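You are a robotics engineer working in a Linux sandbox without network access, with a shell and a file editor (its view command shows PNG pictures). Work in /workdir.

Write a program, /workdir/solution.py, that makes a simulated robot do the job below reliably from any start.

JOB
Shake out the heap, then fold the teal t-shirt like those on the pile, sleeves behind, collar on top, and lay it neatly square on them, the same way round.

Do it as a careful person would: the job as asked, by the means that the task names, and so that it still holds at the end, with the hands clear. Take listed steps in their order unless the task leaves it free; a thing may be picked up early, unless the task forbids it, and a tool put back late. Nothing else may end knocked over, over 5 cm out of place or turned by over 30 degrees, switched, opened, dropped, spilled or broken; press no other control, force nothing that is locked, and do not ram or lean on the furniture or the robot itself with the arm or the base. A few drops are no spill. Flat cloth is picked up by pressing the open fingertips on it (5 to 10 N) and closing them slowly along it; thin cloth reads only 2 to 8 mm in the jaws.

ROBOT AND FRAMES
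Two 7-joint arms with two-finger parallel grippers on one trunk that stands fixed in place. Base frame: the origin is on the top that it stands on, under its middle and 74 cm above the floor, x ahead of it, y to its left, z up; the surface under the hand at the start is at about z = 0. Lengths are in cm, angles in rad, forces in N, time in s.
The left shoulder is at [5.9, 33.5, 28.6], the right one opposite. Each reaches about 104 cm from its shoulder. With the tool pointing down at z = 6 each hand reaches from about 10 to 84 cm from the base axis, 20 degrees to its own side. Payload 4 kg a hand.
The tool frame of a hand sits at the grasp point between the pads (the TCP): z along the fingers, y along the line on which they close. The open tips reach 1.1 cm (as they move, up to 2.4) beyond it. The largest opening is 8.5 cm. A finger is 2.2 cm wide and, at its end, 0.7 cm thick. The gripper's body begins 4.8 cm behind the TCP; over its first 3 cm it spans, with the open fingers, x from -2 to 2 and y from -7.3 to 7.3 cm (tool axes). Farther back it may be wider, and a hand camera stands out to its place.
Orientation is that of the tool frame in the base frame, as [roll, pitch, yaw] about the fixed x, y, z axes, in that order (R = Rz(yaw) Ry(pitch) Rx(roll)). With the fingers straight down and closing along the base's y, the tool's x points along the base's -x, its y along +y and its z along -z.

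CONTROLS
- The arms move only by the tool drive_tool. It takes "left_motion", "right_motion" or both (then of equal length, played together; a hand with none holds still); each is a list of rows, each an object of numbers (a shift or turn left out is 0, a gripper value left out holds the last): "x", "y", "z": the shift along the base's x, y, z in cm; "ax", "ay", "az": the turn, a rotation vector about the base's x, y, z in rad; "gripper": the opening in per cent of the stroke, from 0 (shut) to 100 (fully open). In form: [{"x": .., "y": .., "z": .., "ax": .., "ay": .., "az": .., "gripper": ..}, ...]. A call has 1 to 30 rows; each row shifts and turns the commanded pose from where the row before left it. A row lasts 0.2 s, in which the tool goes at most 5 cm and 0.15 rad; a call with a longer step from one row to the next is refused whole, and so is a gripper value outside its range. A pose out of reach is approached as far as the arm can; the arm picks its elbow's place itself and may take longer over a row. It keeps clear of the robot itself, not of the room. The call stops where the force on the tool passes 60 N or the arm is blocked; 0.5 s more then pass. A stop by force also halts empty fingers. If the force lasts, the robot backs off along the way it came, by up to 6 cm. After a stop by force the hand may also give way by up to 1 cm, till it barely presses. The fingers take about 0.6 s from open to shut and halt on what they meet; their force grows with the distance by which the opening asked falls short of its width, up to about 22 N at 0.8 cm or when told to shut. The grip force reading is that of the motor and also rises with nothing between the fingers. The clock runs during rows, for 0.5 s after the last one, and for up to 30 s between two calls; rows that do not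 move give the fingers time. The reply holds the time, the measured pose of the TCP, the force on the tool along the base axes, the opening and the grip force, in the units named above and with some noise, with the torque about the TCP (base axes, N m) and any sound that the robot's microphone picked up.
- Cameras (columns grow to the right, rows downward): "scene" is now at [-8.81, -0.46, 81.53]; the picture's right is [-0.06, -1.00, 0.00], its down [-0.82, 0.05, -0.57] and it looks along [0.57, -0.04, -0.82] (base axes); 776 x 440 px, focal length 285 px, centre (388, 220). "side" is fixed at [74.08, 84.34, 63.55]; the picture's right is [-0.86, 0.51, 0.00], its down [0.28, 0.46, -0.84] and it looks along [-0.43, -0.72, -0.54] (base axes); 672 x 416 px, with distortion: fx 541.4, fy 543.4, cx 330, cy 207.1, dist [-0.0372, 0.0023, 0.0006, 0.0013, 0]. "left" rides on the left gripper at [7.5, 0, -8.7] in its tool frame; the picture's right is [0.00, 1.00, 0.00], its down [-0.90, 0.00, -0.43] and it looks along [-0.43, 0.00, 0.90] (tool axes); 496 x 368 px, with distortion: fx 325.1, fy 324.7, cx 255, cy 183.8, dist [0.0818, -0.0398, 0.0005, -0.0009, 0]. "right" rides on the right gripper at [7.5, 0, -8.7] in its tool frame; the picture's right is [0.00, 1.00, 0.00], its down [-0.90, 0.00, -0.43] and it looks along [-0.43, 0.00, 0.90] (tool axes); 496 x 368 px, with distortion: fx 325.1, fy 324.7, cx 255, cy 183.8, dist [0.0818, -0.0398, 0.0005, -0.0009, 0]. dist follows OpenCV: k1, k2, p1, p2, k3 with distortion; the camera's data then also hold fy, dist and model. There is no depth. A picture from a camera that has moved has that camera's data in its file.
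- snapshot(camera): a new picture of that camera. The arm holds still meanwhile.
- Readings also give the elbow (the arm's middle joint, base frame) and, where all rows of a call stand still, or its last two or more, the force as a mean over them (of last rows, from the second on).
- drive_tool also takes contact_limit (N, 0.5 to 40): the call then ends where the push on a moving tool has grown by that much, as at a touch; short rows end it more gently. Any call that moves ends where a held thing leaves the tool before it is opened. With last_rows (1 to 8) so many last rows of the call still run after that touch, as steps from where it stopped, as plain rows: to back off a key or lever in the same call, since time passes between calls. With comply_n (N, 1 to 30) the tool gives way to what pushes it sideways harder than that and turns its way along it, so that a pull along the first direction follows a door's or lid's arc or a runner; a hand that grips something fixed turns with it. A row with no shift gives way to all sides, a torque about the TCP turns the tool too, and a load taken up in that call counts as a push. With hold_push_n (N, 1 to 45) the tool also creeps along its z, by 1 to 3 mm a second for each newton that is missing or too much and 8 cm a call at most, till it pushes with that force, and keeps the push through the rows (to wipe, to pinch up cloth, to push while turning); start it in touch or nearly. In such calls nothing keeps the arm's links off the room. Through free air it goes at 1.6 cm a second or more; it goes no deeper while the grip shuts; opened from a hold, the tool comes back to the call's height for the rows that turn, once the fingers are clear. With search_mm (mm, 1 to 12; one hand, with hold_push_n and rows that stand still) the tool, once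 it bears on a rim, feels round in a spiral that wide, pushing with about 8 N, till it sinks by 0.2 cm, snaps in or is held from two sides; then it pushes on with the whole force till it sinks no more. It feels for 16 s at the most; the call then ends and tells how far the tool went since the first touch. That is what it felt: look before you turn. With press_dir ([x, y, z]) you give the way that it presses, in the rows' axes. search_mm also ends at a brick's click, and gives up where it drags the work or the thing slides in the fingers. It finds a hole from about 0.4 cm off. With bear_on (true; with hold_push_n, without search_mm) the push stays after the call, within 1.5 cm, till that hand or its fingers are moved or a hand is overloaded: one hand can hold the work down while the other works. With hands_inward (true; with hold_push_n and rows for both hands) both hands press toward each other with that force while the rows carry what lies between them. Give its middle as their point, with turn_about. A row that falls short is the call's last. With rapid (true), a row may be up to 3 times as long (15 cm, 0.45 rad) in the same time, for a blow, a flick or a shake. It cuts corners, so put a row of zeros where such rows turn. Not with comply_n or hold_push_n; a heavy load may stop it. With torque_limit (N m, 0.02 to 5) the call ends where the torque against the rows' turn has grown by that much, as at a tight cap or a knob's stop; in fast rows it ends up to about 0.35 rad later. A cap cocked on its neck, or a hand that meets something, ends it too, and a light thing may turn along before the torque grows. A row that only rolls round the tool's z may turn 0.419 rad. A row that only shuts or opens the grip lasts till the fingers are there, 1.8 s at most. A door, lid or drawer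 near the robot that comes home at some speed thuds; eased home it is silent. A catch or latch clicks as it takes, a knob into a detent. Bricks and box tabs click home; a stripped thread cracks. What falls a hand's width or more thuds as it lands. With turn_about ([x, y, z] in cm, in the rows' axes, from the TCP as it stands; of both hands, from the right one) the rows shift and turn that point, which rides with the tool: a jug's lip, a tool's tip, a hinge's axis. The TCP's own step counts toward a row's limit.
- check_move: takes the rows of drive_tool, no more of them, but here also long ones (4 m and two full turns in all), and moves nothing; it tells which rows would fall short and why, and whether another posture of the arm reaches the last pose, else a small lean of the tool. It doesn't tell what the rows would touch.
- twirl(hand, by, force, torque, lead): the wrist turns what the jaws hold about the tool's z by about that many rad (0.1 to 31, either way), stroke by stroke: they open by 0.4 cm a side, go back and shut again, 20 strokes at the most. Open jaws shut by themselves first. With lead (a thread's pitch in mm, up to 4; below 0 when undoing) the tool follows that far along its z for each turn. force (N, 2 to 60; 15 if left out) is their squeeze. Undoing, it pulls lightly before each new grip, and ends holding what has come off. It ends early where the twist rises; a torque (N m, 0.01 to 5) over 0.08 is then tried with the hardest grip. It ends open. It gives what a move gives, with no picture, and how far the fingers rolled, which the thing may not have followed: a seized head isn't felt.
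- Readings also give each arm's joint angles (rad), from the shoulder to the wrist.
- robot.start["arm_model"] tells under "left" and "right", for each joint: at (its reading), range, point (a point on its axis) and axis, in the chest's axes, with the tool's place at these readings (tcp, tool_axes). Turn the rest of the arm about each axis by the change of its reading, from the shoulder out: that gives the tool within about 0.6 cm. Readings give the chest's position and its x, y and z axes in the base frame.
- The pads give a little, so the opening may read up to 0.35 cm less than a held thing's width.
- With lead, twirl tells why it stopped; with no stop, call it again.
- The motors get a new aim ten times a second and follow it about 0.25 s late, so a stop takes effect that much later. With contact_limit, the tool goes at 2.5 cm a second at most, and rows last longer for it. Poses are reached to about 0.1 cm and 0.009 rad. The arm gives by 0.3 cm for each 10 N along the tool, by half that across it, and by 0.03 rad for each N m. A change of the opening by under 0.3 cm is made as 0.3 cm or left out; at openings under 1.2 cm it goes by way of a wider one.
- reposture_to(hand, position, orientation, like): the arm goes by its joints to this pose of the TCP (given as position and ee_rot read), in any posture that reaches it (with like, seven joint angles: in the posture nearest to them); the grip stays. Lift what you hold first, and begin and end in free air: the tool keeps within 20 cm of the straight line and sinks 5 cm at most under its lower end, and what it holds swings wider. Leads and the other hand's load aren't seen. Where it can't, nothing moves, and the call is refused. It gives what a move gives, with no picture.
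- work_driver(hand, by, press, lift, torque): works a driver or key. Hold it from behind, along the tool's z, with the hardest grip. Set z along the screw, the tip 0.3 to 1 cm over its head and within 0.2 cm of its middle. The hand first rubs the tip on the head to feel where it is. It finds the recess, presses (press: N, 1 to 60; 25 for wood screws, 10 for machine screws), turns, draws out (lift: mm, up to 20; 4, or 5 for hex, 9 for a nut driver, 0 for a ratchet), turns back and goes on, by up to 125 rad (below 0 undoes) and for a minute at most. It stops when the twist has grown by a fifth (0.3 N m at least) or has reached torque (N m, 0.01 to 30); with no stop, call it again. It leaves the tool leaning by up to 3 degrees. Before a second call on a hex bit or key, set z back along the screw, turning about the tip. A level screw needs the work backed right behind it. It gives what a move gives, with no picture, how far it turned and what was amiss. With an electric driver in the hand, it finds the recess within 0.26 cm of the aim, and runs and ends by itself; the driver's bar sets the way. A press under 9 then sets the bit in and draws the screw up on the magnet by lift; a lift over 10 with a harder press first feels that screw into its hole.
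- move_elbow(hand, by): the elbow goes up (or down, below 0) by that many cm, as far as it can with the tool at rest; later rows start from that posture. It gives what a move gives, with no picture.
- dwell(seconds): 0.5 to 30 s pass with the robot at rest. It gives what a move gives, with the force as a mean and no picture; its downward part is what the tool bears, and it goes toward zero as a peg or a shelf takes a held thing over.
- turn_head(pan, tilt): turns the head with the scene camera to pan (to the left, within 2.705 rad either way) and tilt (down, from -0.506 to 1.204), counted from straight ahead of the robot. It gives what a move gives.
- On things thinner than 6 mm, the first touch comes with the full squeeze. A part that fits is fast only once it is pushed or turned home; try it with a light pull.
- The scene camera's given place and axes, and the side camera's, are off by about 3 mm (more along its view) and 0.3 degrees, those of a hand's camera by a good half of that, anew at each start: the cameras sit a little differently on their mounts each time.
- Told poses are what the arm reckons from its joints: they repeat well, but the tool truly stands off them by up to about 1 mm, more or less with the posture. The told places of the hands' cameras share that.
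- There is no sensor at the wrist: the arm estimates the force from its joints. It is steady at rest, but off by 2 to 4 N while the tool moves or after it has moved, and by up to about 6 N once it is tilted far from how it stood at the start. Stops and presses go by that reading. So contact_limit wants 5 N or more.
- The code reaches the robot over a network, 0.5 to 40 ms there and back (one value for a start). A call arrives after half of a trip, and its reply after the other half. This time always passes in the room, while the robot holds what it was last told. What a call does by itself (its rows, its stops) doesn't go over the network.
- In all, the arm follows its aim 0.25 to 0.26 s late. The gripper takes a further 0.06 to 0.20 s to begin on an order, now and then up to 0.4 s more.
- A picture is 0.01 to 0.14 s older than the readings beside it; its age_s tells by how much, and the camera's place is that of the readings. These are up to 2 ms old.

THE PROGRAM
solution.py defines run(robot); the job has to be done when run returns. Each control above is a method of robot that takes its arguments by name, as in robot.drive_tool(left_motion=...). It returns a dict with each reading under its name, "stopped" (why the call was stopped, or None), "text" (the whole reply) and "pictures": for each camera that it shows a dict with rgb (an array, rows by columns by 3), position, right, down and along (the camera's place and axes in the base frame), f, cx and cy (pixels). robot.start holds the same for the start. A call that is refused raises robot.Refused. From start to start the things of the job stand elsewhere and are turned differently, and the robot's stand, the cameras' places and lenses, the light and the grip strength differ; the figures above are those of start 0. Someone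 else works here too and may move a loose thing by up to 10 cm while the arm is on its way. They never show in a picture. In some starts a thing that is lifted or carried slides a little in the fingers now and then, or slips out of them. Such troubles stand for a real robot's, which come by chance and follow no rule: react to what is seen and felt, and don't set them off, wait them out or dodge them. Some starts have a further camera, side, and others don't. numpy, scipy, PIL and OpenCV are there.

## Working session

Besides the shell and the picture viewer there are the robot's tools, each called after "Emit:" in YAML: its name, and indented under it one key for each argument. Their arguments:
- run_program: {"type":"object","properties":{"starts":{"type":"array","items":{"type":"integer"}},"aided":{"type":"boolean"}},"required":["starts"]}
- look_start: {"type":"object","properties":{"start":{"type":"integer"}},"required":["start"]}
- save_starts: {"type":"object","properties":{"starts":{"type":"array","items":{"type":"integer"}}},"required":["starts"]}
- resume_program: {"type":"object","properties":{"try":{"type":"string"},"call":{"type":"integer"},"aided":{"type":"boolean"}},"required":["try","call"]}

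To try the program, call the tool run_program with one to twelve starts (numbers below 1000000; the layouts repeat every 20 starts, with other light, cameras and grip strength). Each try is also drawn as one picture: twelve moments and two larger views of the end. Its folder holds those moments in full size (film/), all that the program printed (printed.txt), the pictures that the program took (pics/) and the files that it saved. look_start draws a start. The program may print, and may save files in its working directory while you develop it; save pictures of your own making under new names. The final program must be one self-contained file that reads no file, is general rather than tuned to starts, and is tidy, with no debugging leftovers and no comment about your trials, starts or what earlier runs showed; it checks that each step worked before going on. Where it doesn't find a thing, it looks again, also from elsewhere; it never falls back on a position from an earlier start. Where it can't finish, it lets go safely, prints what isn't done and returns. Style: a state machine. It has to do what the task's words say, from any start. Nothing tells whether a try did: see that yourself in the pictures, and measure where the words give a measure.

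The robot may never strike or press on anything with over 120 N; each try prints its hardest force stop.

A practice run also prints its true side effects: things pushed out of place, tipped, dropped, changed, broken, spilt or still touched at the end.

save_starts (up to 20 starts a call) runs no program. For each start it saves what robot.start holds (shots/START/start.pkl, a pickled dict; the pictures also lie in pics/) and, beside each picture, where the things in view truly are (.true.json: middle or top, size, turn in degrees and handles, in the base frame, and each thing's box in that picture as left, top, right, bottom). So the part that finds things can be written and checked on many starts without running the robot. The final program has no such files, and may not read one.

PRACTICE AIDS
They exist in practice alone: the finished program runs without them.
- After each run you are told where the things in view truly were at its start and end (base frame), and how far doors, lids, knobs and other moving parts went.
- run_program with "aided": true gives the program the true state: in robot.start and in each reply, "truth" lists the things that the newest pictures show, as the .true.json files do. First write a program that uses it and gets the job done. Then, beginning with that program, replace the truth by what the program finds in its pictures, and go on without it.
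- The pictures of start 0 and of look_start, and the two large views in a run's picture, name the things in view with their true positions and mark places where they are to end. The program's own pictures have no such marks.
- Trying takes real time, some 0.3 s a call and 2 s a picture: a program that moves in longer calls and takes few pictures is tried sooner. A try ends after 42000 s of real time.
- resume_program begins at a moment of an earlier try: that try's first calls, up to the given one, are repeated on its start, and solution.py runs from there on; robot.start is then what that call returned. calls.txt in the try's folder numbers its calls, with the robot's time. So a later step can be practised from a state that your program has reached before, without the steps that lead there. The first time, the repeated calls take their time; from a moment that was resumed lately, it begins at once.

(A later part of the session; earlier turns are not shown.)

```bash
cd /workdir && cat src/c_shirt.py src/d_arms.py
```

```text
# ---------------------------------------------------------------- the shirt's pattern
# Pattern axes: u across the shirt, v from the hem to the neck. Face down, +u is the wearer's right.

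HEM, CUFF, SEAM = np.array([17.0, 0.0]), np.array([27.5, 33.0]), np.array([16.3, 41.8])
HALF_PATTERN = np.array([HEM, [17.0, 26.5], [20.6, 25.2], CUFF, SEAM, [6.5, 45.5], [2.5, 44.0]])
PATTERN = np.r_[HALF_PATTERN, HALF_PATTERN[::-1] * [-1, 1]]
MIDDLE = np.array([0.0, 23.0])
PANEL = np.array([[-12.0, 4.0], [12.0, 4.0], [12.0, 38.0], [-12.0, 38.0]])      # what shows of the folded shirt
TORSO = np.arange(4.0, 21.0, 2.0)                                                # heights below the sleeves
BODY = np.arange(4.0, 40.0, 2.0)                                                 # heights below the shoulders


def on_side(point, side):
    return np.asarray(point, float) * [side, 1]


class Frame:
    """Places of the pattern on the table; many at once where middle and neck have leading axes."""

    def __init__(self, middle, neck):
        self.middle, self.neck = np.asarray(middle, float), np.asarray(neck, float)

    def along(self, vectors):
        vectors = np.asarray(vectors, float)
        shape = self.neck.shape + (1,) * vectors.ndim
        return turned(vectors, self.neck.reshape(shape) - np.pi / 2)

    def to_table(self, points):
        points = np.asarray(points, float)
        shape = self.neck.shape + (1,) * (points.ndim - 1) + (2,)
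        return self.middle.reshape(shape) + self.along(points - MIDDLE)

    def to_pattern(self, points):
        return turned(points - self.middle, np.pi / 2 - self.neck) + MIDDLE

    def tracks(self, local):
        """Poses given in pattern axes, on the table."""
        turn = self.neck.reshape(self.neck.shape + (1,) * (local.ndim - 1)) - np.pi / 2
        return poses(self.to_table(local[..., :2]), local[..., 2], local[..., 3] + turn,
                     self.along(local[..., 4:]))


def mirrored(points, normal, offset):
    return points - 2 * (points @ normal - offset)[..., None] * normal


def folded_pattern(angle, offset):
    """The pattern about its middle, folded once: the part that stays and the flap."""
    normal, points = direction(angle), PATTERN - MIDDLE
    beyond = points @ normal - offset
    parts = ([], [])
    for i, j in zip(range(-1, len(points) - 1), range(len(points))):
        if (beyond[i] > 0) != (beyond[j] > 0):
            cut = points[i] + (points[j] - points[i]) * beyond[i] / (beyond[i] - beyond[j])
            parts[0].append(cut)
            parts[1].append(cut)
        parts[int(beyond[j] > 0)].append(points[j])
    return np.reshape(parts[0], (-1, 2)), mirrored(np.reshape(parts[1], (-1, 2)), normal, offset)


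WINDOW, WINDOW_CELL, RAYS = 160, 0.5, 72


def drawn(polygons):
    """Polygons about the origin, drawn into a square window."""
    window = np.zeros((WINDOW, WINDOW), np.uint8)
    for polygon in polygons:
        if len(polygon) > 2:
            corners = (polygon[:, ::-1] / WINDOW_CELL + WINDOW // 2) * 64
            cv2.fillPoly(window, [corners.astype(np.int32)], 1, shift=6)
    return window


def star(window):
    """A window's centroid, and how far the shape reaches from it along each ray."""
    moments = cv2.moments(window, True)
    centre = np.array([moments["m01"], moments["m10"]]) / moments["m00"]
    steps = np.arange(0, 80.0)
    rays = (centre + direction(np.arange(RAYS) * 2 * np.pi / RAYS)[:, None] * steps[:, None]).astype(np.float32)
    inside = cv2.remap(window, rays[..., 1], rays[..., 0], cv2.INTER_NEAREST)
    return (centre - WINDOW // 2) * WINDOW_CELL, (inside * steps).max(1) * WINDOW_CELL


class Fit:
    """The pattern, flat or folded once, as it fits an outline."""

    def __init__(self, values, cost, overlap):
        self.frame = Frame(values[:2], values[2] + np.pi / 2)
        self.fold = values[3:]
        self.cost, self.overlap = cost, overlap

    def beyond_fold(self, point):
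        return (point - MIDDLE) @ direction(self.fold[0]) - self.fold[1]

    def layers(self):
        return [self.frame.to_table(part + MIDDLE) for part in folded_pattern(*self.fold)]

    def locate(self, point, vectors):
        """Where a point of the pattern lies, and how directions at it run."""
        vectors = np.asarray(vectors, float)
        if self.beyond_fold(point) > 0:
            normal = direction(self.fold[0])
            point = mirrored(point - MIDDLE, normal, self.fold[1]) + MIDDLE
            vectors = mirrored(vectors, normal, 0.0)
        return self.frame.to_table(point), self.frame.along(vectors)

    def cover(self, point):
        """How deep a point of the pattern lies within the other layer."""
        other = self.layers()[int(self.beyond_fold(point) <= 0)]
        if len(other) < 3:
            return -np.inf
        place = self.locate(point, [0, 1])[0]
        return cv2.pointPolygonTest(other.astype(np.float32), tuple(map(float, place)), True)


class Matcher:
    """Fits the pattern to the shirt's outline."""

    NO_FOLD = (0.0, 99.0)

    def __init__(self):
        self.folds = [self.NO_FOLD]
        for angle in np.radians(np.arange(0, 360, 7.5)):
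            reach = ((PATTERN - MIDDLE) @ direction(angle)).max()
            self.folds += [(angle, offset) for offset in np.arange(0, reach - 3, 2.0)]
        centres, stars = zip(*(star(drawn(folded_pattern(*fold))) for fold in self.folds))
        self.centres, self.stars = np.array(centres), np.array(stars)

    def fit(self, mask, seen, flat):
        """Fits to a mask, the best first."""
        origin = PLACES[mask].mean(0)
        places = origin + WINDOW_CELL * (np.moveaxis(np.indices((WINDOW, WINDOW)), 0, -1) - WINDOW // 2)
        depth, known = sample(signed_distance(mask), places), sample(seen | mask, places)
        shape = (depth > -0.2).astype(np.uint8)
        weight = (known * np.minimum(0.5 + np.abs(depth), 3.0)).astype(np.float32)
        centre, reach = star(shape)
        count = 1 if flat else len(self.folds)
        misses = np.stack([np.abs(self.stars[:count] - np.roll(reach, -k)).mean(1) for k in range(RAYS)], 1)

        def model(values):
            fold = values[3:] if len(values) > 3 else self.NO_FOLD
            return drawn([turned(part, values[2]) + values[:2] for part in folded_pattern(*fold)])

        def cost(values):
            return float(np.vdot(weight, model(values) ^ shape)) * WINDOW_CELL ** 2 / 170

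        seeds = []
        for index in np.argsort(misses, axis=None)[:400]:
            which, turn = divmod(index, RAYS)
            turn *= 2 * np.pi / RAYS
            seed = np.r_[centre - turned(self.centres[which], turn), turn, self.folds[which]]
            if len(seeds) < (2 if flat else 10) and all(
                    max(abs(wrap(seed[2] - s[2])), abs(wrap(seed[3] - s[3]))) > 0.4 for s in seeds):
                seeds.append(seed)
        fits = []
        for seed in seeds:
            seed = seed[:3] if flat else seed
            simplex = np.r_[[seed], seed + np.diag([1.5, 1.5, 0.08, 0.1, 1.5][:len(seed)])]
            best = minimize(cost, seed, method="Nelder-Mead",
                            options=dict(initial_simplex=simplex, maxfev=220, xatol=0.01, fatol=0.002))
            ours, theirs = (model(best.x) > 0) & known, shape > 0
            values = np.r_[best.x[:2] + origin, best.x[2:], self.NO_FOLD if flat else ()]
            fits.append(Fit(values, best.fun, np.sum(ours & theirs) / np.sum(ours | theirs)))
        return sorted(fits, key=lambda fit: fit.cost)


class Shape:
    """The shirt as it lies, in the axes of a frame.

    The frame is first squared up to both sides at the heights, or so that the side +u comes to lie at edge."""

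    def __init__(self, mask, frame, heights, edge=None):
        self.mask, self.frame, self.heights = mask, frame, heights
        self.points = frame.to_pattern(PLACES[mask])
        for _ in range(2):
            line = self.sides().mean(0) if edge is None else self.sides()[0] - edge
            slope, offset = np.polyfit(heights - MIDDLE[1], line, 1)
            self.frame = Frame(self.frame.to_table(MIDDLE + [offset, 0]), self.frame.neck - np.clip(slope, -0.2, 0.2))
            self.points = self.frame.to_pattern(PLACES[mask])

    def reach(self, axis, sign, stations):
        """The shirt's last coordinate along an axis, at stations on the other axis."""
        lines = [self.points[np.abs(self.points[:, 1 - axis] - station) < 0.4, axis] for station in stations]
        return np.array([sign * np.max(sign * line) if len(line) else MIDDLE[axis] for line in lines])

    def sides(self):
        return np.array([self.reach(0, side, self.heights) for side in (1, -1)])

    def widths(self):
        return -np.diff(self.sides(), axis=0)[0]

    def ends(self, across):
        return np.array([self.reach(1, sign, across) for sign in (-1, 1)])

    def collar(self, seen):
        """How far off the middle line the collar lies, by its two points in the outline; zero where they are hidden."""
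        across = np.linspace(-9.5, 9.5, 77)
        top = self.reach(1, 1, across)
        top[~sample(seen, self.frame.to_table(np.c_[across, top + 0.8]))] = np.nan
        points = np.minimum(np.nan_to_num(top[6:-6] - (top[:-12] + top[12:]) / 2), 1.0)
        pairs = points[:-44] + points[44:]
        return across[28 + pairs.argmax()] if pairs.max() > 0.65 else 0.0

    def sleeve(self, side):
        """The outermost place at which a sleeve can be pinched."""
        inner = on_side(self.frame.to_pattern(PLACES[morph(self.mask, cv2.MORPH_ERODE, 1.0)]), side)
        out = inner[:, 0] - 0.25 * np.abs(inner[:, 1] - 36.0) - 50.0 * (np.abs(inner[:, 1] - 35.0) > 6.0)
        return on_side(inner[out > out.max() - 0.2].mean(0), side)


def creased(view, region):
    """The share of a region that lies in the shade of a crease."""
    light = np.log(view.colour[..., 1:].sum(-1))
    weight = region.astype(np.float32)
    around = cv2.GaussianBlur(light * weight, (0, 0), 2.0 / CELL) / (cv2.GaussianBlur(weight, (0, 0), 2.0 / CELL) + 1e-6)
    return np.mean((cv2.GaussianBlur(light, (0, 0), 0.3 / CELL) - around)[region] < -0.07)


def corner_near(rim, place, outward, radius):
    """The outline's outermost point in a direction near a place, or None where it has no corner."""
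    near = rim[length(rim - place) < radius]
    if not len(near):
        return None
    out = near @ outward
    corner = near[out > out.max() - 0.25].mean(0)
    return corner if length(corner - place) < radius - 0.6 else None


def tip_of(mask, towards):
    """The mask's outermost point in a direction, and the way that it points."""
    rim, points = outline(mask), PLACES[mask]
    out = rim @ towards
    near = rim[(out > out.max() - 0.4) & (length(rim - rim[out.argmax()]) < 3)]
    tip = near.mean(0)
    return tip, unit(tip - points[length(points - tip) < 5].mean(0))


def longest_way(mask):
    """The direction and length of a mask's longest chord."""
    corners = hull(outline(mask))
    chords = (corners[:, None] - corners).reshape(-1, 2)
    chord = chords[length(chords).argmax()]
    return unit(chord), length(chord)


# ---------------------------------------------------------------- moving

STEADY, BRISK, FAST, JERK = 3.2, 4.8, 9.0, 14.5      # cm a row
TRAVEL_HEIGHT = 16.0
STROKE, PRESS, CLOSING_ROWS = 8.5, 7.0, 8
LEAST_HOLD = 0.08                                    # the jaws' opening that tells of cloth in them
PARKED = {"left": poses((42, 44), 28, 0.0), "right": poses((42, -44), 28, 0.0)}
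INLAND = np.array([28.0, 0.0])                       # a place far from the table's edges
PARKED_JOINTS = [-0.3, 0.35, 0.0, 1.7, 0.0, 1.1, 0.3]


class Setback(Exception):
    """A step has not worked; the job goes on from what is seen then."""


class Pinch:
    """A way to pinch cloth: the jaws' opening in per cent, their height before they press, and the inset from the edge."""

    def __init__(self, opening, hover, inset=0.0):
        self.opening, self.hover, self.inset = opening, hover, inset
        self.half_width = STROKE * opening / 200
        self.gathered = inset + self.half_width          # how much of the edge it takes between the jaws


def leg(goals=None, speed=BRISK, rows=1, grip=None):
    """A straight stretch to the poses {hand: pose}; grip is an opening for the hands of the move."""
    return goals or {}, speed, rows, grip


def at(paths, index):
    return {hand: path[index] for hand, path in paths.items()}


def moved(goals, xy=(0.0, 0.0), z=0.0):
    return {hand: shifted(pose, xy, z) for hand, pose in goals.items()}


def inland(goals, rise):
    """The poses raised and drawn in from the table's edge, so that no cloth is dragged over it."""
    shift = 0.25 * (INLAND - np.mean(list(goals.values()), axis=0)[:2])
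    return {hand: in_reach(hand, reaching(hand, pose)) for hand, pose in moved(goals, shift, rise).items()}


def shaking(goals, strokes, depth):
    return [leg(rows=1)] + [leg(moved(goals, z=-depth), JERK), leg(goals, JERK)] * strokes


class Arms:
    """Both arms, with the poses that they were last told."""

    def __init__(self, robot):
        self.robot, self.reading, self.pose = robot, robot.start, {}
        for hand in HANDS:
            roll = self.reading[hand + "_joint angles"][6] * (-1 if hand == "left" else 1)
            place = np.array(self.reading[hand + "_position"])
            self.pose[hand] = poses(place[:2], place[2], azimuth(hand, place) + roll)
            self.pose[hand] = self.measured(hand)

    def measured(self, hand):
        axes = Rotation.from_euler("xyz", self.reading[hand + "_ee_rot"]).as_matrix()
        tip = np.array(self.reading[hand + "_position"]) + TCP_TO_TIP * axes[:, 2]
        lean = lean_towards(axes[:2, 2], np.arctan2(length(axes[:2, 2]), -axes[2, 2]))
        upright = Rotation.from_rotvec(at_height(-lean, 0.0)).apply(axes[:, 0])
        told = self.pose[hand][3]
        return poses(tip[:2], tip[2], told + wrap(heading_of(upright) - told), lean)

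    def opening(self, hand):
        return self.reading[hand + "_grip_width"]

    def drive(self, rows, **options):
        self.reading = self.robot.drive_tool(**{h + "_motion": r for h, r in rows.items()}, **options)
        return self.reading["stopped"]

    def steps(self, start, goal, count):
        """The shifts and turns of count equal steps."""
        way = np.linspace(start, goal, count + 1)
        axes = tool_axes(way)
        turns = Rotation.from_matrix(axes[1:] @ np.swapaxes(axes[:-1], 1, 2)).as_rotvec()
        return np.diff(way[:, :3] - TCP_TO_TIP * axes[..., 2], axis=0), turns

    def rows_for(self, legs, hands):
        """The rows of each hand for legs, the leg that each row belongs to, and the poses at the end."""
        rows, owners, here = {hand: [] for hand in hands}, [], dict(self.pose)
        for number, (goals, speed, count, grip) in enumerate(legs):
            there = {hand: off_shoulder(hand, goals[hand]) if hand in goals else here[hand].copy() for hand in hands}
            for pose in there.values():
                pose[2] = max(pose[2], 0.0)
            most_turn = 0.145 if speed <= BRISK else 0.3
            while True:
                steps = {hand: self.steps(here[hand], there[hand], count) for hand in hands}
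                excess = max(max(length(shifts).max() / speed, length(turns).max() / most_turn)
                             for shifts, turns in steps.values())
                if excess <= 1:
                    break
                count = max(count + 1, int(count * excess))
            for hand, (shifts, turns) in steps.items():
                for step in np.round(np.c_[shifts, turns], 5):
                    row = dict(zip(("x", "y", "z", "ax", "ay", "az"), map(float, step)))
                    rows[hand].append(row if grip is None else dict(row, gripper=grip))
            owners += [number] * count
            here.update(there)
        return rows, owners, here

    def move(self, *legs, **options):
        """Runs legs, skipping a goal on the way that is out of reach.

        Raises Setback where the arms miss the last goal or are stopped, save by a contact limit."""
        hands = [hand for hand in HANDS if any(hand in goals for goals, *_ in legs)]
        rows, owners, end = self.rows_for(legs, hands)
        rapid = {"rapid": True} if any(speed > BRISK for _, speed, *_ in legs) else {}
        for first in range(0, len(owners), 30):
            stopped = self.drive({hand: r[first:first + 30] for hand, r in rows.items()}, **options, **rapid)
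            short = re.search(r"out of reach[^\n]*?row (\d+)", self.reading["text"])
            if stopped or short:
                break
        self.pose = end
        miss = max(length((self.measured(hand) - end[hand])[:3]) for hand in hands)
        if stopped or short or miss > 2.5:
            self.settle(hands)
        if stopped and "contact_limit" not in options:
            raise Setback(stopped)
        if not stopped and short:
            rest = legs[owners[first + int(short[1]) - 1] + 1:]
            if any(goals for goals, *_ in rest):
                return self.move(*rest, **options)
        if not stopped and miss > 2.5:
            raise Setback("an arm fell short of its goal")
        return stopped

    def settle(self, hands):
        """Takes the measured poses as the told ones."""
        for hand in hands:
            self.pose[hand] = self.measured(hand)

    def unwound(self, paths):
        """The paths with whole turns taken off their headings, so that the last joints can follow."""
        result = {}
        for hand, path in paths.items():
            roll = np.unwrap(path[:, 3] - np.unwrap(azimuth(hand, path)))
            turns = np.round((roll.max() + roll.min()) / (4 * np.pi))
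            result[hand] = path - poses((0, 0), 0, 2 * np.pi * turns)
        return result

    def route(self, goals, grip=None):
        """Legs that take empty hands over everything on the table to their goals."""
        start = dict(self.pose, **self.lifted({hand: self.pose[hand] for hand in goals}))
        end = dict(start, **self.lifted(goals))
        routes = [[start, end]]
        for hand, other in (HANDS, HANDS[::-1]):
            routes.append([start, {hand: end[hand], other: start[other]}, end])
            routes.append([start, {hand: end[hand], other: PARKED[other]}, end])
        routes.append([start, PARKED, end])

        def margin(route):
            return ease({hand: np.concatenate([np.linspace(a[hand], b[hand], 8)
                                               for a, b in zip(route, route[1:])]) for hand in HANDS})

        best = max(routes, key=lambda route: min(margin(route), 1.0) - 0.01 * len(route))
        return [leg(stop, FAST, grip=grip if i else None) for i, stop in enumerate(best)]

    def travel(self, goals, grip=None):
        self.move(*self.route(goals, grip=grip))

    def twisted(self, hand):
        return abs(self.reading[hand + "_joint angles"][2]) > 0.9

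    def park(self):
        """Takes both hands out of the head camera's view, and gives twisted arms their plain posture."""
        try:
            self.travel(PARKED, grip=100)
        except Setback as setback:
            print(f"On the way to the side: {setback}")
        for hand in HANDS:
            if self.twisted(hand) or length((self.measured(hand) - PARKED[hand])[:4]) > 2.5:
                self.reading = self.robot.reposture_to(
                    hand=hand, position=shifted(PARKED[hand], z=TCP_TO_TIP)[:3].tolist(), like=PARKED_JOINTS,
                    orientation=Rotation.from_matrix(tool_axes(PARKED[hand])).as_euler("xyz").tolist())
                self.pose[hand] = PARKED[hand]
                self.settle([hand])

    def approach(self, goals, pinch):
        """Brings the open fingertips to hover over the goals, with the elbows up."""
        above = moved(goals, z=pinch.hover)
        everyone = dict(PARKED, **{hand: in_reach(hand, pose) for hand, pose in moved(above, z=4.0).items()})
        self.move(*self.route(everyone, grip=pinch.opening), leg(everyone, FAST), leg(above, 2.1))
        for hand in goals:
            wrist = above[hand][:3] - WRIST_TO_TIP * pointing(above[hand][4:])
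            if self.twisted(hand) and elbow_for(hand, wrist)[2] > self.reading[hand + "_elbow"][2] + 3.0:
                self.reading = self.robot.move_elbow(hand=hand, by=30.0)

    def pinch(self, hands, pinch):
        """Presses the hovering fingertips on the cloth and closes them slowly.

        The closing rows sway by a trifle, as a row at rest would wait for the fingers."""
        rows = [{"z": 0.0}] * int(4 + 3.5 * pinch.hover)
        rows += [{"x": 0.08 * (-1) ** i, "gripper": max(pinch.opening * (1 - i / CLOSING_ROWS), 0.0)}
                 for i in range(1, CLOSING_ROWS + 3)]
        stopped = self.drive({hand: rows for hand in hands}, hold_push_n=PRESS, press_dir=[0, 0, -1])
        self.settle(hands)
        for hand in hands:
            self.pose[hand][2] -= 0.25
        if stopped:
            raise Setback(stopped)
        if not all(map(self.holds, hands)):
            self.drive({hand: [{"gripper": 0.0}] for hand in hands})

    def follow(self, paths, speeds, opening):
        """Takes held cloth along the last stretches of paths, lets go of it and draws the fingers off."""
        self.move(*[leg(at(paths, i - len(speeds) - 2), speed) for i, speed in enumerate(speeds)])
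        self.check_hold(paths)
        off, up = ({hand: in_reach(hand, path[i]) for hand, path in paths.items()} for i in (-2, -1))
        self.move(leg(at(paths, -3), grip=opening), leg(off, 1.5), leg(up), leg(inland(up, 8.0), grip=100))
        self.shed(paths)

    @staticmethod
    def lifted(goals, height=TRAVEL_HEIGHT):
        return {hand: in_reach(hand, shifted(pose, z=height - pose[2])) if pose[2] < height else pose
                for hand, pose in goals.items()}

    def shed(self, hands):
        """Lifts the open hands, and shakes them for as long as cloth is seen to follow."""
        for _ in range(3):
            before = [View([self.picture(hand)], 3.0) for hand in hands]
            high = inland({hand: self.pose[hand] for hand in hands}, 10.0)
            self.move(leg(high, FAST))
            if not any(View([self.picture(hand)], 3.0).differs(view) for hand, view in zip(hands, before)):
                return
            print("Cloth has caught on a finger.")
            self.move(*shaking(high, 2, 10.0))

    def release(self, hands):
        """Opens the hands where they are and lifts them off the cloth."""
        shut = [hand for hand in hands if self.opening(hand) < 3.0]
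        if shut:
            self.drive({hand: [{"gripper": 50}] for hand in shut})
            self.settle(shut)
            self.move(leg(self.lifted({hand: self.pose[hand] for hand in shut}, 8.0)),
                      leg(self.lifted({hand: self.pose[hand] for hand in shut}), rows=2, grip=100))
            self.shed(shut)

    def holds(self, hand):
        return LEAST_HOLD < self.opening(hand) < 2.5

    def check_hold(self, hands):
        for hand in hands:
            if not self.holds(hand):
                raise Setback(f"the {hand} hand holds no cloth")

    def picture(self, camera):
        picture = dict(self.robot.snapshot(camera=camera)["pictures"][camera])
        spheres = [MAST[:6]]
        for hand in HANDS:
            body = arm_spheres(hand, self.measured(hand), np.array(self.reading[hand + "_elbow"]))
            spheres.append(body[:10] if hand == camera else body)
        picture["free"] = unblocked(picture, np.concatenate(spheres), camera in HANDS)
        return picture

    def overhead(self, points, heights=(40, 46, 52, 58, 64, 70)):
        """A picture straight down on the points, taken from a little behind them, with the hand that can best."""
        if any(map(self.twisted, HANDS)):
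            self.park()
        middle, best = (points.min(0) + points.max(0)) / 2, None
        choices = np.meshgrid(np.linspace(-2.2, 2.2, 17), np.linspace(-0.05, 0.25, 4), heights)
        roll, back, height = (choice.ravel() for choice in choices)
        for hand in HANDS:
            other = HANDS[hand == "left"]
            heading = heading_of(middle - SHOULDER[hand][:2]) + roll
            ways = direction(heading)
            camera = middle - (back * height)[:, None] * ways
            options = poses(camera, height, heading, lean_towards(ways, CAMERA_TILT))
            options[:, :3] -= tool_axes(options) @ CAMERA_ON_HAND
            sights = (points - camera[:, None]) / height[:, None, None]
            up, aside = np.sum(sights * ways[:, None], -1), np.abs(np.sum(sights * left_of(ways)[:, None], -1))
            framed = np.min([0.68 - aside, 0.5 - np.abs(up), np.maximum(up + 0.1, 0.28 - aside)], axis=(0, 2))
            wrist = options[:, :2] - WRIST_TO_TIP * pointing(options[:, 4:])[:, :2]
            margin = np.min([ease({hand: options[:, None], other: PARKED[other][None, None]}) - 1.0,
                             0.5 * (length(wrist - SHOULDER[hand][:2]) - 16), 0.5 * framed * height], axis=0)
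            margin = np.minimum(margin, 1.5) - 0.2 * np.abs(roll) - 0.03 * height
            if best is None or margin.max() > best[0]:
                best = margin.max(), hand, options[margin.argmax()]
        self.travel(dict(PARKED, **{best[1]: best[2]}), grip=100)
        return best[1], self.picture(best[1])
```

```bash
cd /workdir && cat src/e_plan.py
```

```text
# ---------------------------------------------------------------- planning
# Tracks are the ways (2, n, 6) of two pinched points, in pattern axes or in those of a lay.
# The last two poses of a track that lays cloth down are those by which the open hand leaves it.

AT_TIP, AT_END, AT_CORNER = Pinch(55, 1.4, 2.8), Pinch(50, 1.1, 2.4), Pinch(44, 0.7)
AT_SIDE, AT_HEM, AT_FOLD, ON_PILE = Pinch(42, 0.7, 0.6), Pinch(42, 0.9, 0.8), Pinch(62, 1.3, 1.5), Pinch(60, 2.0)
GRIP_SPACING = 7.5           # of the hands from the middle line, where they hold an end of the folded shirt
SPLAY = 0.1                  # the lean that keeps the wrists apart there
BOARD_RIM = np.array([2.7, 1.3])         # by so much the board is longer and wider than the shirts on it
# How far outside the half width each side is creased at hem and sleeve; a narrow hem stays hidden behind the chest.
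TAPER = {1: np.array([0.0, 0.7]), -1: np.array([-1.2, 1.3])}
LANE = np.array([[-9, 23.0], [9, 23], [9, -31], [-9, -31]])          # the shirt drawn out by one hand
LANE_ENDS = np.array([[0, 21.0], [0, -29]])
SHEET = np.array([[-27, 23.0], [27, 23], [16, -9], [-16, -9]])       # the shirt laid down by its two ends
DOWN, UNKNOWN, UP = 1, 0, -1         # how the shirt's front lies
HALF_TURN = 2.1              # a shirt that lies turned farther from its place for folding comes there other side up


class Hold:
    """Two corners by which the shirt is hung up.

    They are pinched at insets, and the cloth then hangs from the points, so deep and so far beyond the hands.
    It is pulled no wider than widest, shaken with so many strokes and dragged so far as it is laid down."""

    def __init__(self, corners, insets, points, depth, overhang, widest, strokes, drag):
        self.corners, self.insets, self.points = np.array(corners), np.array(insets), np.array(points)
        self.depth, self.overhang, self.span = depth, overhang, length(self.points[1] - self.points[0])
        self.widest, self.strokes, self.drag = widest, strokes, drag

    def axes(self, side):
        """The points on one side of the pattern, the line through them and the way out of the shirt."""
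        points = on_side(self.points, side)
        line = unit(points[1] - points[0])
        return points, line, left_of(line) * np.sign(left_of(line) @ (points[0] - MIDDLE))

    def side_for(self, line, front):
        """The side whose lay puts the front down, for hands along a line and the way that the front faces."""
        _, own_line, out = self.axes(1)
        return int(np.sign((left_of(own_line) @ out) * (left_of(line) @ front)))

    def tracks(self, side, span):
        points, line, out = self.axes(side)
        ends = points.mean(0) + np.outer([-0.5, 0.5], line * span)
        return np.array([lay_track(end, out, self.depth, heading_of(line), self.drag, sign * line)
                         for sign, end in zip((1, -1), ends)])


BY_SIDE = Hold([HEM, CUFF], [[-0.7, 1.6], [-1.7, -0.6]], [[15.0, 1.4], [19.6, 41.8]],
               depth=47.0, overhang=2.0, widest=39.8, strokes=1, drag=5.0)
BY_HEM = Hold([HEM, -HEM], [[-1.5, 0.7], [1.5, 0.7]], [[15.4, 2.4], [-15.4, 2.4]],
              depth=43.0, overhang=5.0, widest=32.8, strokes=0, drag=6.0)
BY_SHOULDERS = Hold([SEAM, SEAM * [-1, 1]], [[-0.3, -1.2], [0.3, -1.2]], [[16.0, 41.8], [-16.0, 41.8]],
                    depth=42.0, overhang=5.0, widest=33.0, strokes=1, drag=5.0)


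def carried(start, end, shares):
    """Poses (2, n, 6) on the way between two pairs of poses, which keep their distance as the pair turns."""
    shares, lines = np.asarray(shares, float), [pair[1, :2] - pair[0, :2] for pair in (start, end)]
    way = start[:, None] + (end - start)[:, None] * shares[:, None]
    half = 0.5 * np.interp(shares, [0, 1], length(np.array(lines)))[:, None] * direction(
        heading_of(lines[0]) + shares * wrap(heading_of(lines[1]) - heading_of(lines[0])))
    way[..., :2] = way[..., :2].mean(0) + np.array([-half, half])
    return way


def with_leaving(track, off, rise, up=(0.0, 0.0)):
    """The track, and then the poses that draw the open fingers off the cloth and up, with these level shifts."""
    clear = shifted(track[-1], off, rise)
    return np.r_[track, [clear, shifted(clear, up, 6.0)]]


def lay_track(end, way, depth, heading, drag, inward=(0.0, 0.0)):
    """Lays cloth that hangs depth below the hand along the way, so that the hand ends at end.

    The hand leaves inward, which frees a finger that has got between the two plies."""
    back = np.array([depth + drag, depth + drag, 0.5 * depth + 0.7 * drag, 5.0, 0.0])
    z = np.array([depth + 5.0, depth + 1.0, 0.5 * depth, 3.5, 1.0])
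    return with_leaving(poses(end - back[:, None] * way, z, heading), way + inward, 1.5, inward)


def sheet_tracks(span):
    """Lays the shirt that hangs between its two ends."""
    return np.array([lay_track(MIDDLE + [sign * span / 2, 0], np.array([0.0, 1.0]), 33.0, 0.0, 5.0, [-sign, 0])
                     for sign in (-1, 1)])


def arc(start, end, floor, heading, lean=(0.0, 0.0)):
    """A track over a half circle from start to end, which it reaches at the height floor."""
    turn = np.linspace(0, np.pi, 7)
    way, radius = unit(np.subtract(end, start)), length(np.subtract(end, start)) / 2
    z = 0.85 * radius * np.sin(turn) + floor * np.minimum(turn, 1.0)
    return poses(start + way * radius * (1 - np.cos(turn))[:, None], z, heading, lean)


def side_fold_tracks(side, starts=None, half=10.2):
    """Folds one side over onto the back, from starts at its hem and its sleeve, for a half width."""
    starts = on_side([[16.4, 1.5], [22.0, 35.0]], side) if starts is None else starts
    crease = np.c_[side * (half + TAPER[side]), starts[:, 1]]
    inward = side * left_of(unit(crease[1] - crease[0]))
    ends = mirrored(starts + AT_SIDE.half_width * inward, inward, crease[0] @ inward)
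    return np.array([with_leaving(arc(start, end, 1.3, np.pi / 2), 5.0 * inward, 0.5) for start, end in zip(starts, ends)])


def half_fold_tracks(hem=(-1.0, -1.0), crease=22.0, spacing=7.9):
    """Folds the hem up to the shoulders."""
    tracks = []
    for side, edge in zip((1, -1), hem):
        start, end = [side * spacing, edge + AT_HEM.inset], [side * spacing, 2 * crease - edge - AT_HEM.gathered]
        tracks.append(with_leaving(arc(start, end, 1.8, 0.0, lean_towards([-side, 0], SPLAY)), [0.0, 2.5], 0.3))
    return np.array(tracks)


def pair(along, z, lean=0.0):
    """Tracks of both hands on an end of the folded shirt; along and lean may differ between the hands."""
    along, lean = (np.broadcast_to(values, (2, len(z))) for values in (along, lean))
    return np.array([poses(np.c_[np.full(len(z), side * GRIP_SPACING), along[i]], z, 0.0,
                           lean_towards([-side, 0], SPLAY) + lean_towards([0, 1.0], lean[i]))
                     for i, side in enumerate((1, -1))])


def lifting_tracks(fold=(22.0, 22.0)):
    """Lifts the folded shirt by its fold till it hangs."""
    along = np.array(fold)[:, None] + AT_FOLD.inset + [0.0, 1.0, 2.0, 1.0]
    return pair(along, [0.0, 5.0, 15.0, 27.0], [0.1, 0.1, 0.0, 0.0])


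def stacking_tracks(top, end, leans):
    """Lays the hanging folded shirt from the collar end of a pile that is top high, till the hands are at end."""
    along = np.r_[-7.0, end * np.array([0.0, 0.36, 0.68, 0.86, 1.0])]
    z = top + np.array([20.7, 18.0, 14.0, 7.5, 4.0, 2.2])
    tracks = pair(along, z, np.outer(leans, [0.0, 0.2, 0.6, 1.0, 1.0, 1.0]))
    return np.array([with_leaving(track, [0.0, 2.5], 1.0) for track in tracks])


LEANS = list(itertools.product((0.0, 0.3, 0.55), repeat=2))


def dotted(polygon):
    """Points on and within a polygon."""
    rim = np.concatenate([np.linspace(a, b, int(length(b - a) / 4) + 1, endpoint=False)
                          for a, b in zip(polygon, np.roll(polygon, -1, 0))])
    centre = polygon.mean(0)
    return np.r_[rim, centre + 0.6 * (rim[::2] - centre), [centre]]


def merit(*margins):
    """Margins as one figure, in which the tightest counts most."""
    return -2 * np.log(np.sum(np.exp(-np.array(margins) / 2), axis=0))


class Planner:
    """Chooses where on the free table the shirt is laid."""

    def __init__(self, table, pile):
        distances = np.array([length(PLACES - SHOULDER[hand][:2]) for hand in HANDS]).min(0)
        self.pile, self.off_pile = pile, -signed_distance(filled(pile.footprint(BOARD_RIM)))
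        self.on_table = signed_distance(table)
        self.room = signed_distance(table & ~filled(pile.footprint(1.3)) & (length(PLACES) > 7.5)
                                    & (PLACES[..., 0] > 0.0) & (distances > 6.0) & (distances < 71.0))
        self.lanes = self.places(LANE, [(LANE_ENDS[0], LANE_ENDS[1] + [u, 0]) for u in (-4, 4)])
        self.sheets = self.places(SHEET, [SHEET[:2], SHEET[1:3], SHEET[::3], SHEET[2:]])
        stackings = pile.frame.tracks(np.array([stacking_tracks(pile.top, 19.5, leans) for leans in LEANS]))
        self.first = max(HANDS, key=lambda hand: best_margin(stackings, [hand]).max())
        flats, clearance = self.roomy(np.clip(PATTERN, [-22, 0], [22, 99]) * [1, 1.03] - [0, 0.5], 5, 24)
        askew = np.abs(wrap(flats.neck - pile.frame.neck))
        lay = self.margin(flats.tracks(BY_HEM.tracks(1, 34.0)[:, [0, 4]]))
        self.flats = self.best_of(flats, merit(clearance + 1.0, lay + 2.0, *self.folding_margins(flats)) - 1.5 * askew)
        self.best_flat = Frame(self.flats[0].middle[0], self.flats[0].neck[0])
        spreads, clearance = self.roomy(np.clip(PATTERN, [-23, 0], [23, 42]), 10, 24)
        lift = self.margin(spreads.tracks(poses(BY_HEM.points[:, None], [0.0, 12.0])))
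        turn = np.abs(wrap(spreads.neck - self.best_flat.neck))
        sideways = 8 * (np.abs(turn - HALF_TURN) - 0.4)
        self.spreads = self.best_of(spreads, merit(clearance, np.minimum(lift, 4 * lift), sideways) - (turn > HALF_TURN))

    def turned_round(self, frames):
        return np.abs(wrap(frames.neck - self.best_flat.neck)) > HALF_TURN

    def clear(self, tracks):
        """How far the fingertips on tracks (..., 2, n, 6) keep off the pile."""
        return np.maximum(sample(self.off_pile, tracks[..., :2]) - 2.0,
                          tracks[..., 2] - self.pile.top - 1.0).min((-1, -2))

    def margin(self, tracks, firsts=HANDS):
        return np.minimum(best_margin(tracks, firsts), self.clear(tracks) + 1.0)

    def places(self, polygon, pairs):
        """Frames for a shape of the shirt, and their merit where it is to be pinched again at pairs of points."""
        frames, clearance = self.roomy(polygon, 15, 50)
        tracks = [frames.tracks(poses(np.array(pair), 0.0, heading_of(pair[1] - pair[0]))[:, None]) for pair in pairs]
        return self.best_of(frames, merit(clearance, *(np.maximum(self.margin(track), -3.0) for track in tracks)))

    @staticmethod
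    def best_of(frames, merits):
        best = np.argsort(-merits)[:160]
        return Frame(frames.middle[best], frames.neck[best]), merits[best]

    def roomy(self, polygon, step, keep):
        """For each turn, the few frames in which a polygon has the most room, and that room."""
        middles = PLACES[::8, ::8][self.room[::8, ::8] > -30].reshape(-1, 2)
        middles = middles[(middles[:, 0] > 8) & (np.abs(middles[:, 1]) < 45)]
        points, found = dotted(polygon) - MIDDLE, []
        for neck in np.radians(np.arange(0, 360, step)):
            room = sample(self.room, middles[:, None] + turned(points, neck - np.pi / 2))
            clearance = room.min(1) + 0.02 * np.minimum(room, 8).mean(1) + 2.0 * np.minimum(room, 0).mean(1)
            found += [(*middles[i], neck, clearance[i]) for i in np.argsort(-clearance)[:keep]]
        found = np.array(found)
        found = found[found[:, 3] > min(found[:, 3].max(), 2.0) - 5.0]
        return Frame(found[:, :2], found[:, 2]), found[:, 3]

    def folding_margins(self, frames):
        """The margins of the folds, and of taking the folded shirt to the pile."""
        for tracks in (side_fold_tracks(1), side_fold_tracks(-1), half_fold_tracks()):
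            yield self.margin(frames.tracks(tracks[:, [0, 3, 6]]))
        yield self.margin(frames.tracks(lifting_tracks()[:, ::3]), [self.first])
        yield 8 * (1.6 - np.abs(wrap(frames.neck - self.pile.frame.neck)))

    def stacking(self, frame, fold, end):
        """The margin and the paths that take the folded shirt by its fold and lay it on the pile."""
        lifting, options = frame.tracks(lifting_tracks(fold)), []
        for leans in LEANS:
            laying = self.pile.frame.tracks(stacking_tracks(self.pile.top, end, leans))
            laying[..., 3] = lifting[0, 0, 3] + wrap(laying[0, 0, 3] - lifting[0, 0, 3])
            between = carried(lifting[:, -1], laying[:, 0], [0.33, 0.67])
            margin, paths = both_hands(np.concatenate([lifting, between, laying], 1), self.first)
            options.append((min(margin, 1.0) - 0.5 * sum(leans), margin, paths))
        return max(options, key=lambda option: option[0])[1:]

    def lane(self, hand):
        """The path on which one hand draws the hanging shirt out over the table."""
        frames, merits = self.lanes
        paths = frames.tracks(lay_track(MIDDLE, np.array([0.0, 1.0]), 54.0, 0.0, 3.0))
        paths[..., 3] = azimuth(hand, paths)
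        paths = reaching(hand, paths)
        margin = ease({hand: finer(paths), HANDS[hand == "left"]: PARKED[HANDS[hand == "left"]][None, None]})
        inland = sample(self.on_table, paths[:, 0, :2]) - 4.0
        return paths[merit(merits, margin, inland, self.clear(paths[:, None])).argmax()]

    def two_hand_lay(self, places, tracks, first, now, overhang=0.0, costs=0.0):
        """The best lay at one of the places for hands that are at the poses now, with the hand first on track 0."""
        hands = (first, HANDS[first == "left"])
        tracks = places[0].tracks(tracks)
        line = heading_of(now[hands[1]][:2] - now[hands[0]][:2])
        turn = wrap(heading_of(tracks[:, 1, 0, :2] - tracks[:, 0, 0, :2]) - line)
        paths = {}
        for i, hand in enumerate(hands):
            tracks[:, i, :, 3] = (now[hand][3] + turn)[:, None]
            paths[hand] = reaching(hand, tracks[:, i])
        whole = {hand: finer(np.concatenate([np.broadcast_to(now[hand], path[:, :1].shape), path[:, [0, 1, 2, 5]]], 1))
                 for hand, path in paths.items()}
        ends = tracks[:, :, 0, :2]
        beyond = overhang * unit(ends[:, 1] - ends[:, 0])
        cloth = np.linspace(ends[:, 0] - beyond, ends[:, 1] + beyond, 12)
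        off_shoulders = np.min([length(cloth - SHOULDER[hand][:2]) for hand in HANDS], axis=0)
        off_robot = np.minimum(length(cloth) - 3.0, 3 * (off_shoulders - 7.5)).min(0)
        margin = ease(whole)
        margin += np.minimum(margin, 0.0) + 2 * np.minimum(margin + 2.0, 0.0)
        merits = merit(places[1], margin, self.clear(tracks) + 1.0, off_robot, 10 * (1.9 - np.abs(turn))) - costs
        best = merits.argmax()
        return merits[best], {hand: path[best] for hand, path in paths.items()}, best

    def sheet_lay(self, now):
        """The best lay of the shirt that hangs between its two ends."""
        tracks = sheet_tracks(length(now["left"][:2] - now["right"][:2]))
        return max((self.two_hand_lay(self.sheets, tracks, hand, now) for hand in HANDS), key=lambda lay: lay[0])

    def flat_lay(self, hold, now, first, side):
        """The best lay of the shirt that hangs open, and how its front then lies; that of the side puts it down."""
        options = []
        for face in (DOWN, UP):
            tracks = hold.tracks(side * face, length(now["left"][:2] - now["right"][:2]))
            places = self.spreads if hold is BY_SIDE else self.flats
            wrong_side_up = self.turned_round(places[0]) != (face == UP)
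            options.append((self.two_hand_lay(places, tracks, first, now, hold.overhang, 4.0 * wrong_side_up), face))
        return max(options, key=lambda option: option[0][0])
```

```bash
cd /workdir && sed -n 1,290p src/f_job.py
```

```text
# ---------------------------------------------------------------- the job

HEAD = dict(pan=0.0, tilt=1.0)
MOST_STEPS, MOST_SHAKES, MOST_SECONDS = 100, 10, 800.0
FULL_STRETCH = 47.0          # a shirt drawn out this far lies between two opposite corners
HEAP_AREA = 450.0            # a shirt this small is heaped so high that only its near rim is seen in its true place
SHOW = np.array([44.0, 0.0])         # where the head camera sees the hanging shirt
ROUNDING = np.array([1.4, 0.9])      # by so much the creases lie farther apart than the edges that are seen


class GiveUp(Exception):
    """The job cannot be finished."""


class Pile:
    """The folded shirts on their board, as measured from above."""

    def __init__(self, middle, collar, size, top, emblem):
        self.middle, self.collar, self.size, self.top, self.emblem = middle, collar, size, top, emblem
        self.frame = Frame(middle + (size[0] / 2 - MIDDLE[1]) * direction(collar), collar + np.pi)

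    def footprint(self, margin):
        corners = np.array([[1, 1], [1, -1], [-1, -1], [-1, 1]]) * (self.size / 2 + margin)
        return self.middle + turned(corners, self.collar)

    def body(self):
        return np.r_[at_height(self.footprint(1.0), 0.0), at_height(self.footprint(0.8), self.top)]

    def emblem_patch(self):
        return at_height(self.emblem + 6.0 * direction(np.arange(8) * np.pi / 4), self.top)

    def matches(self, other):
        """Whether another pile has this one's edges, and its emblem about where this one has it."""
        sticking_out = np.abs(turned(other.footprint(0.0) - self.middle, -self.collar)) - self.size / 2
        return sticking_out.max() < 3.0 and length(other.emblem - self.emblem) < 5.6


def emblem_near(view, place, radius):
    """The middle of the whole yellow emblem nearest to a place, or None."""
    found = []
    for part in blobs(morph(view.yellow, cv2.MORPH_CLOSE, 0.25), 18):
        ring = morph(part, cv2.MORPH_DILATE, 1.75) & ~morph(part, cv2.MORPH_DILATE, 1.0)
        middle = PLACES[part].mean(0)
        if view.teal[ring].mean() > 0.6 and view.seen[ring].all() and length(middle - place) < radius:
            found.append(middle)
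    return min(found, key=lambda middle: length(middle - place), default=None)


def cloth_in(view, least_area=60):
    cloth = morph(view.teal, cv2.MORPH_OPEN, 0.25)
    cloth |= view.yellow & morph(cloth, cv2.MORPH_CLOSE, 2.5)
    return blobs(morph(cloth, cv2.MORPH_CLOSE, 0.5), least_area)


class Job:
    """A state machine: each state is a method that returns the next one."""

    def __init__(self, robot):
        self.robot, self.arms, self.matcher = robot, Arms(robot), Matcher()
        self.table = self.pile = self.planner = None
        self.shirt = self.view = self.frame = self.plan = None
        self.grips = []              # where the shirt was last let go
        self.misses = []             # where pinches have missed it since
        self.face = UNKNOWN
        self.history = []            # the states so far
        self.hold = None             # the hold by which it was laid as it lies
        self.resume = None           # the state that follows a setback

    def run(self):
        state = self.survey
        while state is not None:
            if state != self.let_go:
                opening = state in (self.shake, self.stretch, self.spread, self.smooth, self.loosen)
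                late = opening and self.arms.reading["clock"] > MOST_SECONDS
                if late or len(self.history) >= MOST_STEPS or self.history.count("shake") > MOST_SHAKES:
                    raise GiveUp("too many attempts")
                self.resume = self.inspect if self.planner else self.survey
            self.history.append(state.__name__)
            try:
                state = state()
            except (Setback, self.robot.Refused) as setback:
                print(f"{self.history[-1]}: {setback}")
                state = self.let_go
            if self.history[-4:] == ["let_go"] * 4:
                raise GiveUp("the arms cannot be freed")

    # ---- looking

    def survey(self):
        """Finds the table and the pile, and plans the use of the table."""
        tries = self.history.count("survey")
        if tries > 4:
            raise GiveUp("the pile is not to be found")
        self.robot.turn_head(**HEAD)
        self.arms.park()
        view = View([self.arms.picture("scene")] + (self.look_around() if tries > 1 else []), 0.0)
        self.table = find_table(view)
        if self.table is None:
            raise Setback("the table is not in view")
        wood = is_wood(view.colour) & view.seen & self.table & morph(view.teal, cv2.MORPH_DILATE, 4.0)
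        parts = [part for part in cloth_in(view) if (part & self.table).any()]
        if not parts:
            raise Setback("no shirt is in view")
        parts.sort(key=lambda part: -area(wood & ~part & morph(part, cv2.MORPH_DILATE, 4.0)))
        self.pile = self.measure_pile(0.95 * PLACES[parts[(tries > 2) % len(parts)]].mean(0))
        self.planner = Planner(self.table, self.pile)
        return self.inspect

    def look_around(self):
        """Pictures from both hands, and from the head turned to either side."""
        pictures = [self.arms.picture(hand) for hand in HANDS]
        for pan in (0.7, -0.7):
            self.robot.turn_head(pan=pan, tilt=HEAD["tilt"])
            pictures.append(self.arms.picture("scene"))
        self.robot.turn_head(**HEAD)
        return pictures

    def measure_pile(self, place):
        """Measures the pile from two places above it."""
        hand, picture = self.arms.overhead(place + 16.0 * direction(np.arange(8) * np.pi / 4), heights=[50])
        here, other = self.arms.pose[hand], HANDS[hand == "left"]
        turns = np.array([-2.4, -1.6, 1.6, 2.4, np.pi])
        ways = direction(here[3] + turns)
        beside = here + poses(13.0 * ways, 0.0, 0.0, lean_towards(-ways, 0.15))
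        margins = ease({hand: beside[:, None], other: PARKED[other][None, None]})
        self.arms.move(leg({hand: beside[np.argmax(np.minimum(margins, 5.0) - np.abs(turns))]}, FAST))
        pictures, sights = [self.arms.picture(hand), picture], []
        for picture in pictures:
            emblem = emblem_near(View([picture], 0.0), place, 25.0)
            if emblem is None:
                raise Setback("the pile is not where it seemed to be")
            sights.append((emblem, (picture["position"][:2] - emblem) / picture["position"][2]))
        apart, closing = sights[0][0] - sights[1][0], sights[1][1] - sights[0][1]
        top = float(apart @ closing / (closing @ closing))
        emblem = sights[1][0] + top * sights[1][1]
        view = View(pictures[1:], top - 0.6)
        part = next((part for part in cloth_in(view, 300) if sample(part, emblem)), None)
        if part is None or not 1.0 < top < 15.0:
            raise Setback("the pile cannot be measured")
        middle, angle, size = rectangle(filled(hull(outline(part))))
        quarter = max(range(4), key=lambda k: direction(angle + k * np.pi / 2) @ (middle - emblem))
        return Pile(middle, angle + quarter * np.pi / 2, size[::-1] if quarter % 2 else size, top, emblem)

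    def watch_pile(self, tolerance):
        """Parks the hands, and measures the pile anew where its emblem has moved by the tolerance.

        Where the shirt touches the pile and spoils its outline, the emblem alone tells where it is."""
        self.arms.park()
        for camera in (HANDS[int(self.pile.middle[1] < 0)], "scene"):
            emblem = emblem_near(View([self.arms.picture(camera)], self.pile.top), self.pile.emblem, 12.0)
            if emblem is not None:
                break
        if emblem is not None and length(emblem - self.pile.emblem) > tolerance:
            old, new = self.pile, self.measure_pile(self.pile.middle + emblem - self.pile.emblem)
            if np.abs(new.size - old.size).max() > 1.2:
                new = Pile(old.middle + new.emblem - old.emblem, old.collar, old.size, new.top, new.emblem)
            if abs(new.top - old.top) < 1.2:
                self.pile, self.planner = new, Planner(self.table, new)
            self.arms.park()

    def see_shirt(self, pictures, height):
        self.view = View([without(picture, self.pile.body()) for picture in pictures], height)
        near = morph(self.table, cv2.MORPH_DILATE, 2.0)
        parts = [part for part in cloth_in(self.view) if area(part & near) > 0.5 * area(part)]
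        self.shirt = parts[0] if parts else None
        return self.shirt is not None

    def look_down(self, part, level, heights, edge=None):
        """The shirt's shape, seen from straight above; it should lie on a part of the pattern."""
        for _ in range(3):
            expected = self.frame.to_table(part)
            if not self.see_shirt([self.arms.overhead(dotted(expected))[1]], level):
                raise Setback("the shirt is not where it was left")
            shift = PLACES[self.shirt].mean(0) - PLACES[filled(expected)].mean(0)
            if length(shift) < 3.5:
                break
            self.frame = Frame(self.frame.middle + shift, self.frame.neck)
        shape = Shape(self.shirt, self.frame, heights, edge)
        self.frame = shape.frame
        return shape

    def inspect(self):
        """Looks at the shirt on the table and chooses how to open it further."""
        self.watch_pile(1.5)
        picture = self.arms.picture("scene")
        if not (self.see_shirt([picture], 0.6) or self.see_shirt([picture] + self.look_around(), 0.6)):
            raise GiveUp("the shirt is not on the table")
        if self.grips and area(self.shirt) > 0.45 * cv2.contourArea(PATTERN.astype(np.float32)):
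            flat = self.matcher.fit(self.shirt, self.view.seen, True)[0]
            printed = area(self.view.yellow & morph(self.shirt, cv2.MORPH_ERODE, 2.0)) > 10
            wrong_side_up = printed or self.face == UP
            if flat.overlap > 0.84:
                self.face = UP if printed else DOWN if self.face == UNKNOWN else self.face
                wrong_side_up = (self.face == UP) != self.planner.turned_round(flat.frame)
                shape = Shape(self.shirt, flat.frame, TORSO)
                if self.face == DOWN and self.lies_flat(shape):
                    self.frame = shape.frame
                    return self.fold_first_side
            fit = flat if flat.overlap > 0.86 else self.matcher.fit(self.shirt, self.view.seen, False)[0]
            ways = [(BY_HEM, 3.5, self.smooth), (BY_SHOULDERS, 4.0, self.loosen), (BY_HEM, 7.0, self.smooth)]
            ways.insert(0 if wrong_side_up else 2, (BY_SIDE, 10.0, self.spread))
            for hold, tolerance, state in ways:
                self.plan = hold is not self.hold and self.plan_hang(fit, hold, tolerance)
                if self.plan:
                    return state
        if len(self.grips) == 1 and len(self.misses) < 3 and longest_way(self.shirt)[1] > FULL_STRETCH:
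            return self.stretch
        return self.shake

    def corner(self, fit, point):
        """A corner of the pattern as the outline shows it, or None; a cuff may have slid into its sleeve."""
        rim = outline(self.shirt)
        if point[1] == SEAM[1]:
            return rim[length(rim - fit.locate(point, point)[0]).argmin()]
        outward = on_side(unit([1.0, 0.1] if point[1] else [1.0, -1.0]), np.sign(point[0]))
        for back in (0.0, 4.0) if point[1] else (0.0,):
            corner = corner_near(rim, *fit.locate(point - back * outward, outward), 6.5)
            if corner is not None:
                return corner
        return None

    def neck_end(self, shape, across, full):
        """Where the shirt ends at the neck; what hangs over the table's edge there is taken to be its full length."""
        near, far = shape.ends(across)
        hanging = sample(self.planner.on_table, shape.frame.to_table(np.c_[across, far])) < 1.0
        return np.where(hanging, np.clip(np.median(near) + full, far, far + 6.0), far)

    def lies_flat(self, shape):
        """Whether the shirt lies smooth, at its full size, with both sleeves out and where the hands can fold it.

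        Faults that the folds will hide are allowed where more hanging has not removed them."""
        leeway = np.clip(self.history.count("smooth") - 1, 0, 3)
        hem, shoulders = shape.ends([-13, -7, 0, 7, 13])[0], self.neck_end(shape, [-11, -9, -7, 7, 9, 11], 45.5)
        lengths, panel = shoulders[1:-1] - np.median(hem), filled(shape.frame.to_table(PANEL)) & self.shirt
        least_margin = 1.6 * min(*self.planner.folding_margins(self.planner.best_flat), 0.0) - 1.0
        return (shape.widths().min() > 31.5 - 0.4 * leeway and np.ptp(hem) < 2.8 + 0.4 * leeway
                and lengths.mean() > 44.0 - leeway and lengths.min() > 42.5 - leeway
                and abs(shoulders[:3].mean() - shoulders[3:].mean()) < 2.5 + 0.4 * leeway
                and min(side * shape.sleeve(side)[0] for side in (1, -1)) > 18.0
                and creased(self.view, panel) < 0.03 + 0.004 * leeway
                and abs(wrap(shape.frame.neck - self.planner.best_flat.neck)) < 0.6 + 0.4 * leeway
                and min(self.planner.folding_margins(shape.frame)) > least_margin - 0.5 * leeway)

    def plan_hang(self, fit, hold, tolerance):
        """The best paths by which to hang the shirt up and the hand at the hold's first corner, or None.

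        The corners must lie bare, clear of the pile and within a tolerance of where the pattern has them."""
        options = []
        for side in (1, -1) if fit.overlap > 0.82 else ():
            grips, doubt, line = [], 0.0, hold.axes(side)[1]
            for point, inset in zip(on_side(hold.corners, side), on_side(hold.insets, side)):
                corner, (place, (along, inset)) = self.corner(fit, point), fit.locate(point, [line, inset])
                bare = fit.cover(point) < -2.5 or abs(fit.beyond_fold(point)) < 3.5
                if corner is None or not bare or length(place - corner) > tolerance or self.missed_at(corner) > 2:
                    break
                grip = corner + inset + unit(inset) * self.missed_at(corner)
                if sample(self.planner.off_pile, grip) > 1.0:
                    grips.append(poses(grip, 0.0, heading_of(along)))
                    doubt += length(place - corner)
            if len(grips) < 2:
                continue
            for margin, paths, first in self.ways_to_hang(grips, hold.span - 5.0, hold.depth + 7.0):
                worth = np.mean([self.planner.flat_lay(hold, at(paths, -1), first, side * face)[0][0]
                                 for face in ([self.face] if self.face else [DOWN, UP])])
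                options.append((min(margin, 1.0) + worth - 0.3 * doubt, paths, first))
        return max(options, key=lambda option: option[0])[1:] if options else None

    def ways_to_hang(self, grips, span, height):
        """Paths from two pinches to the shirt hanging across in front of the robot, for either hand first."""
        grips = np.array(grips)
        line = grips[1, :2] - grips[0, :2]
        span = min(span, length(line) + 4.0)
        for first in HANDS:
            goal = np.pi / 2 * (-1 if first == "left" else 1)
            turn = wrap(goal - heading_of(line))
            hanging = poses(SHOW + np.outer([-0.5, 0.5], span * direction(goal)), height,
                            grips[:, 3] + wrap(heading_of(line) - grips[:, 3]) + turn)
            tracks = carried(grips, hanging, [0.0, 0.0, 0.5, 1.0])
            tracks[..., 2] = [0.0, 6.0, 0.6 * height, height]
            for margin, paths in each_way(tracks, first):
                margin = min(margin, 10 * (2.0 - abs(turn)))
                if margin > -2.0:
                    yield margin, self.arms.unwound(paths), first

    # ---- pinching

    def missed_at(self, place):
        return sum(length(place - miss) < 6.0 for miss in self.misses)
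```

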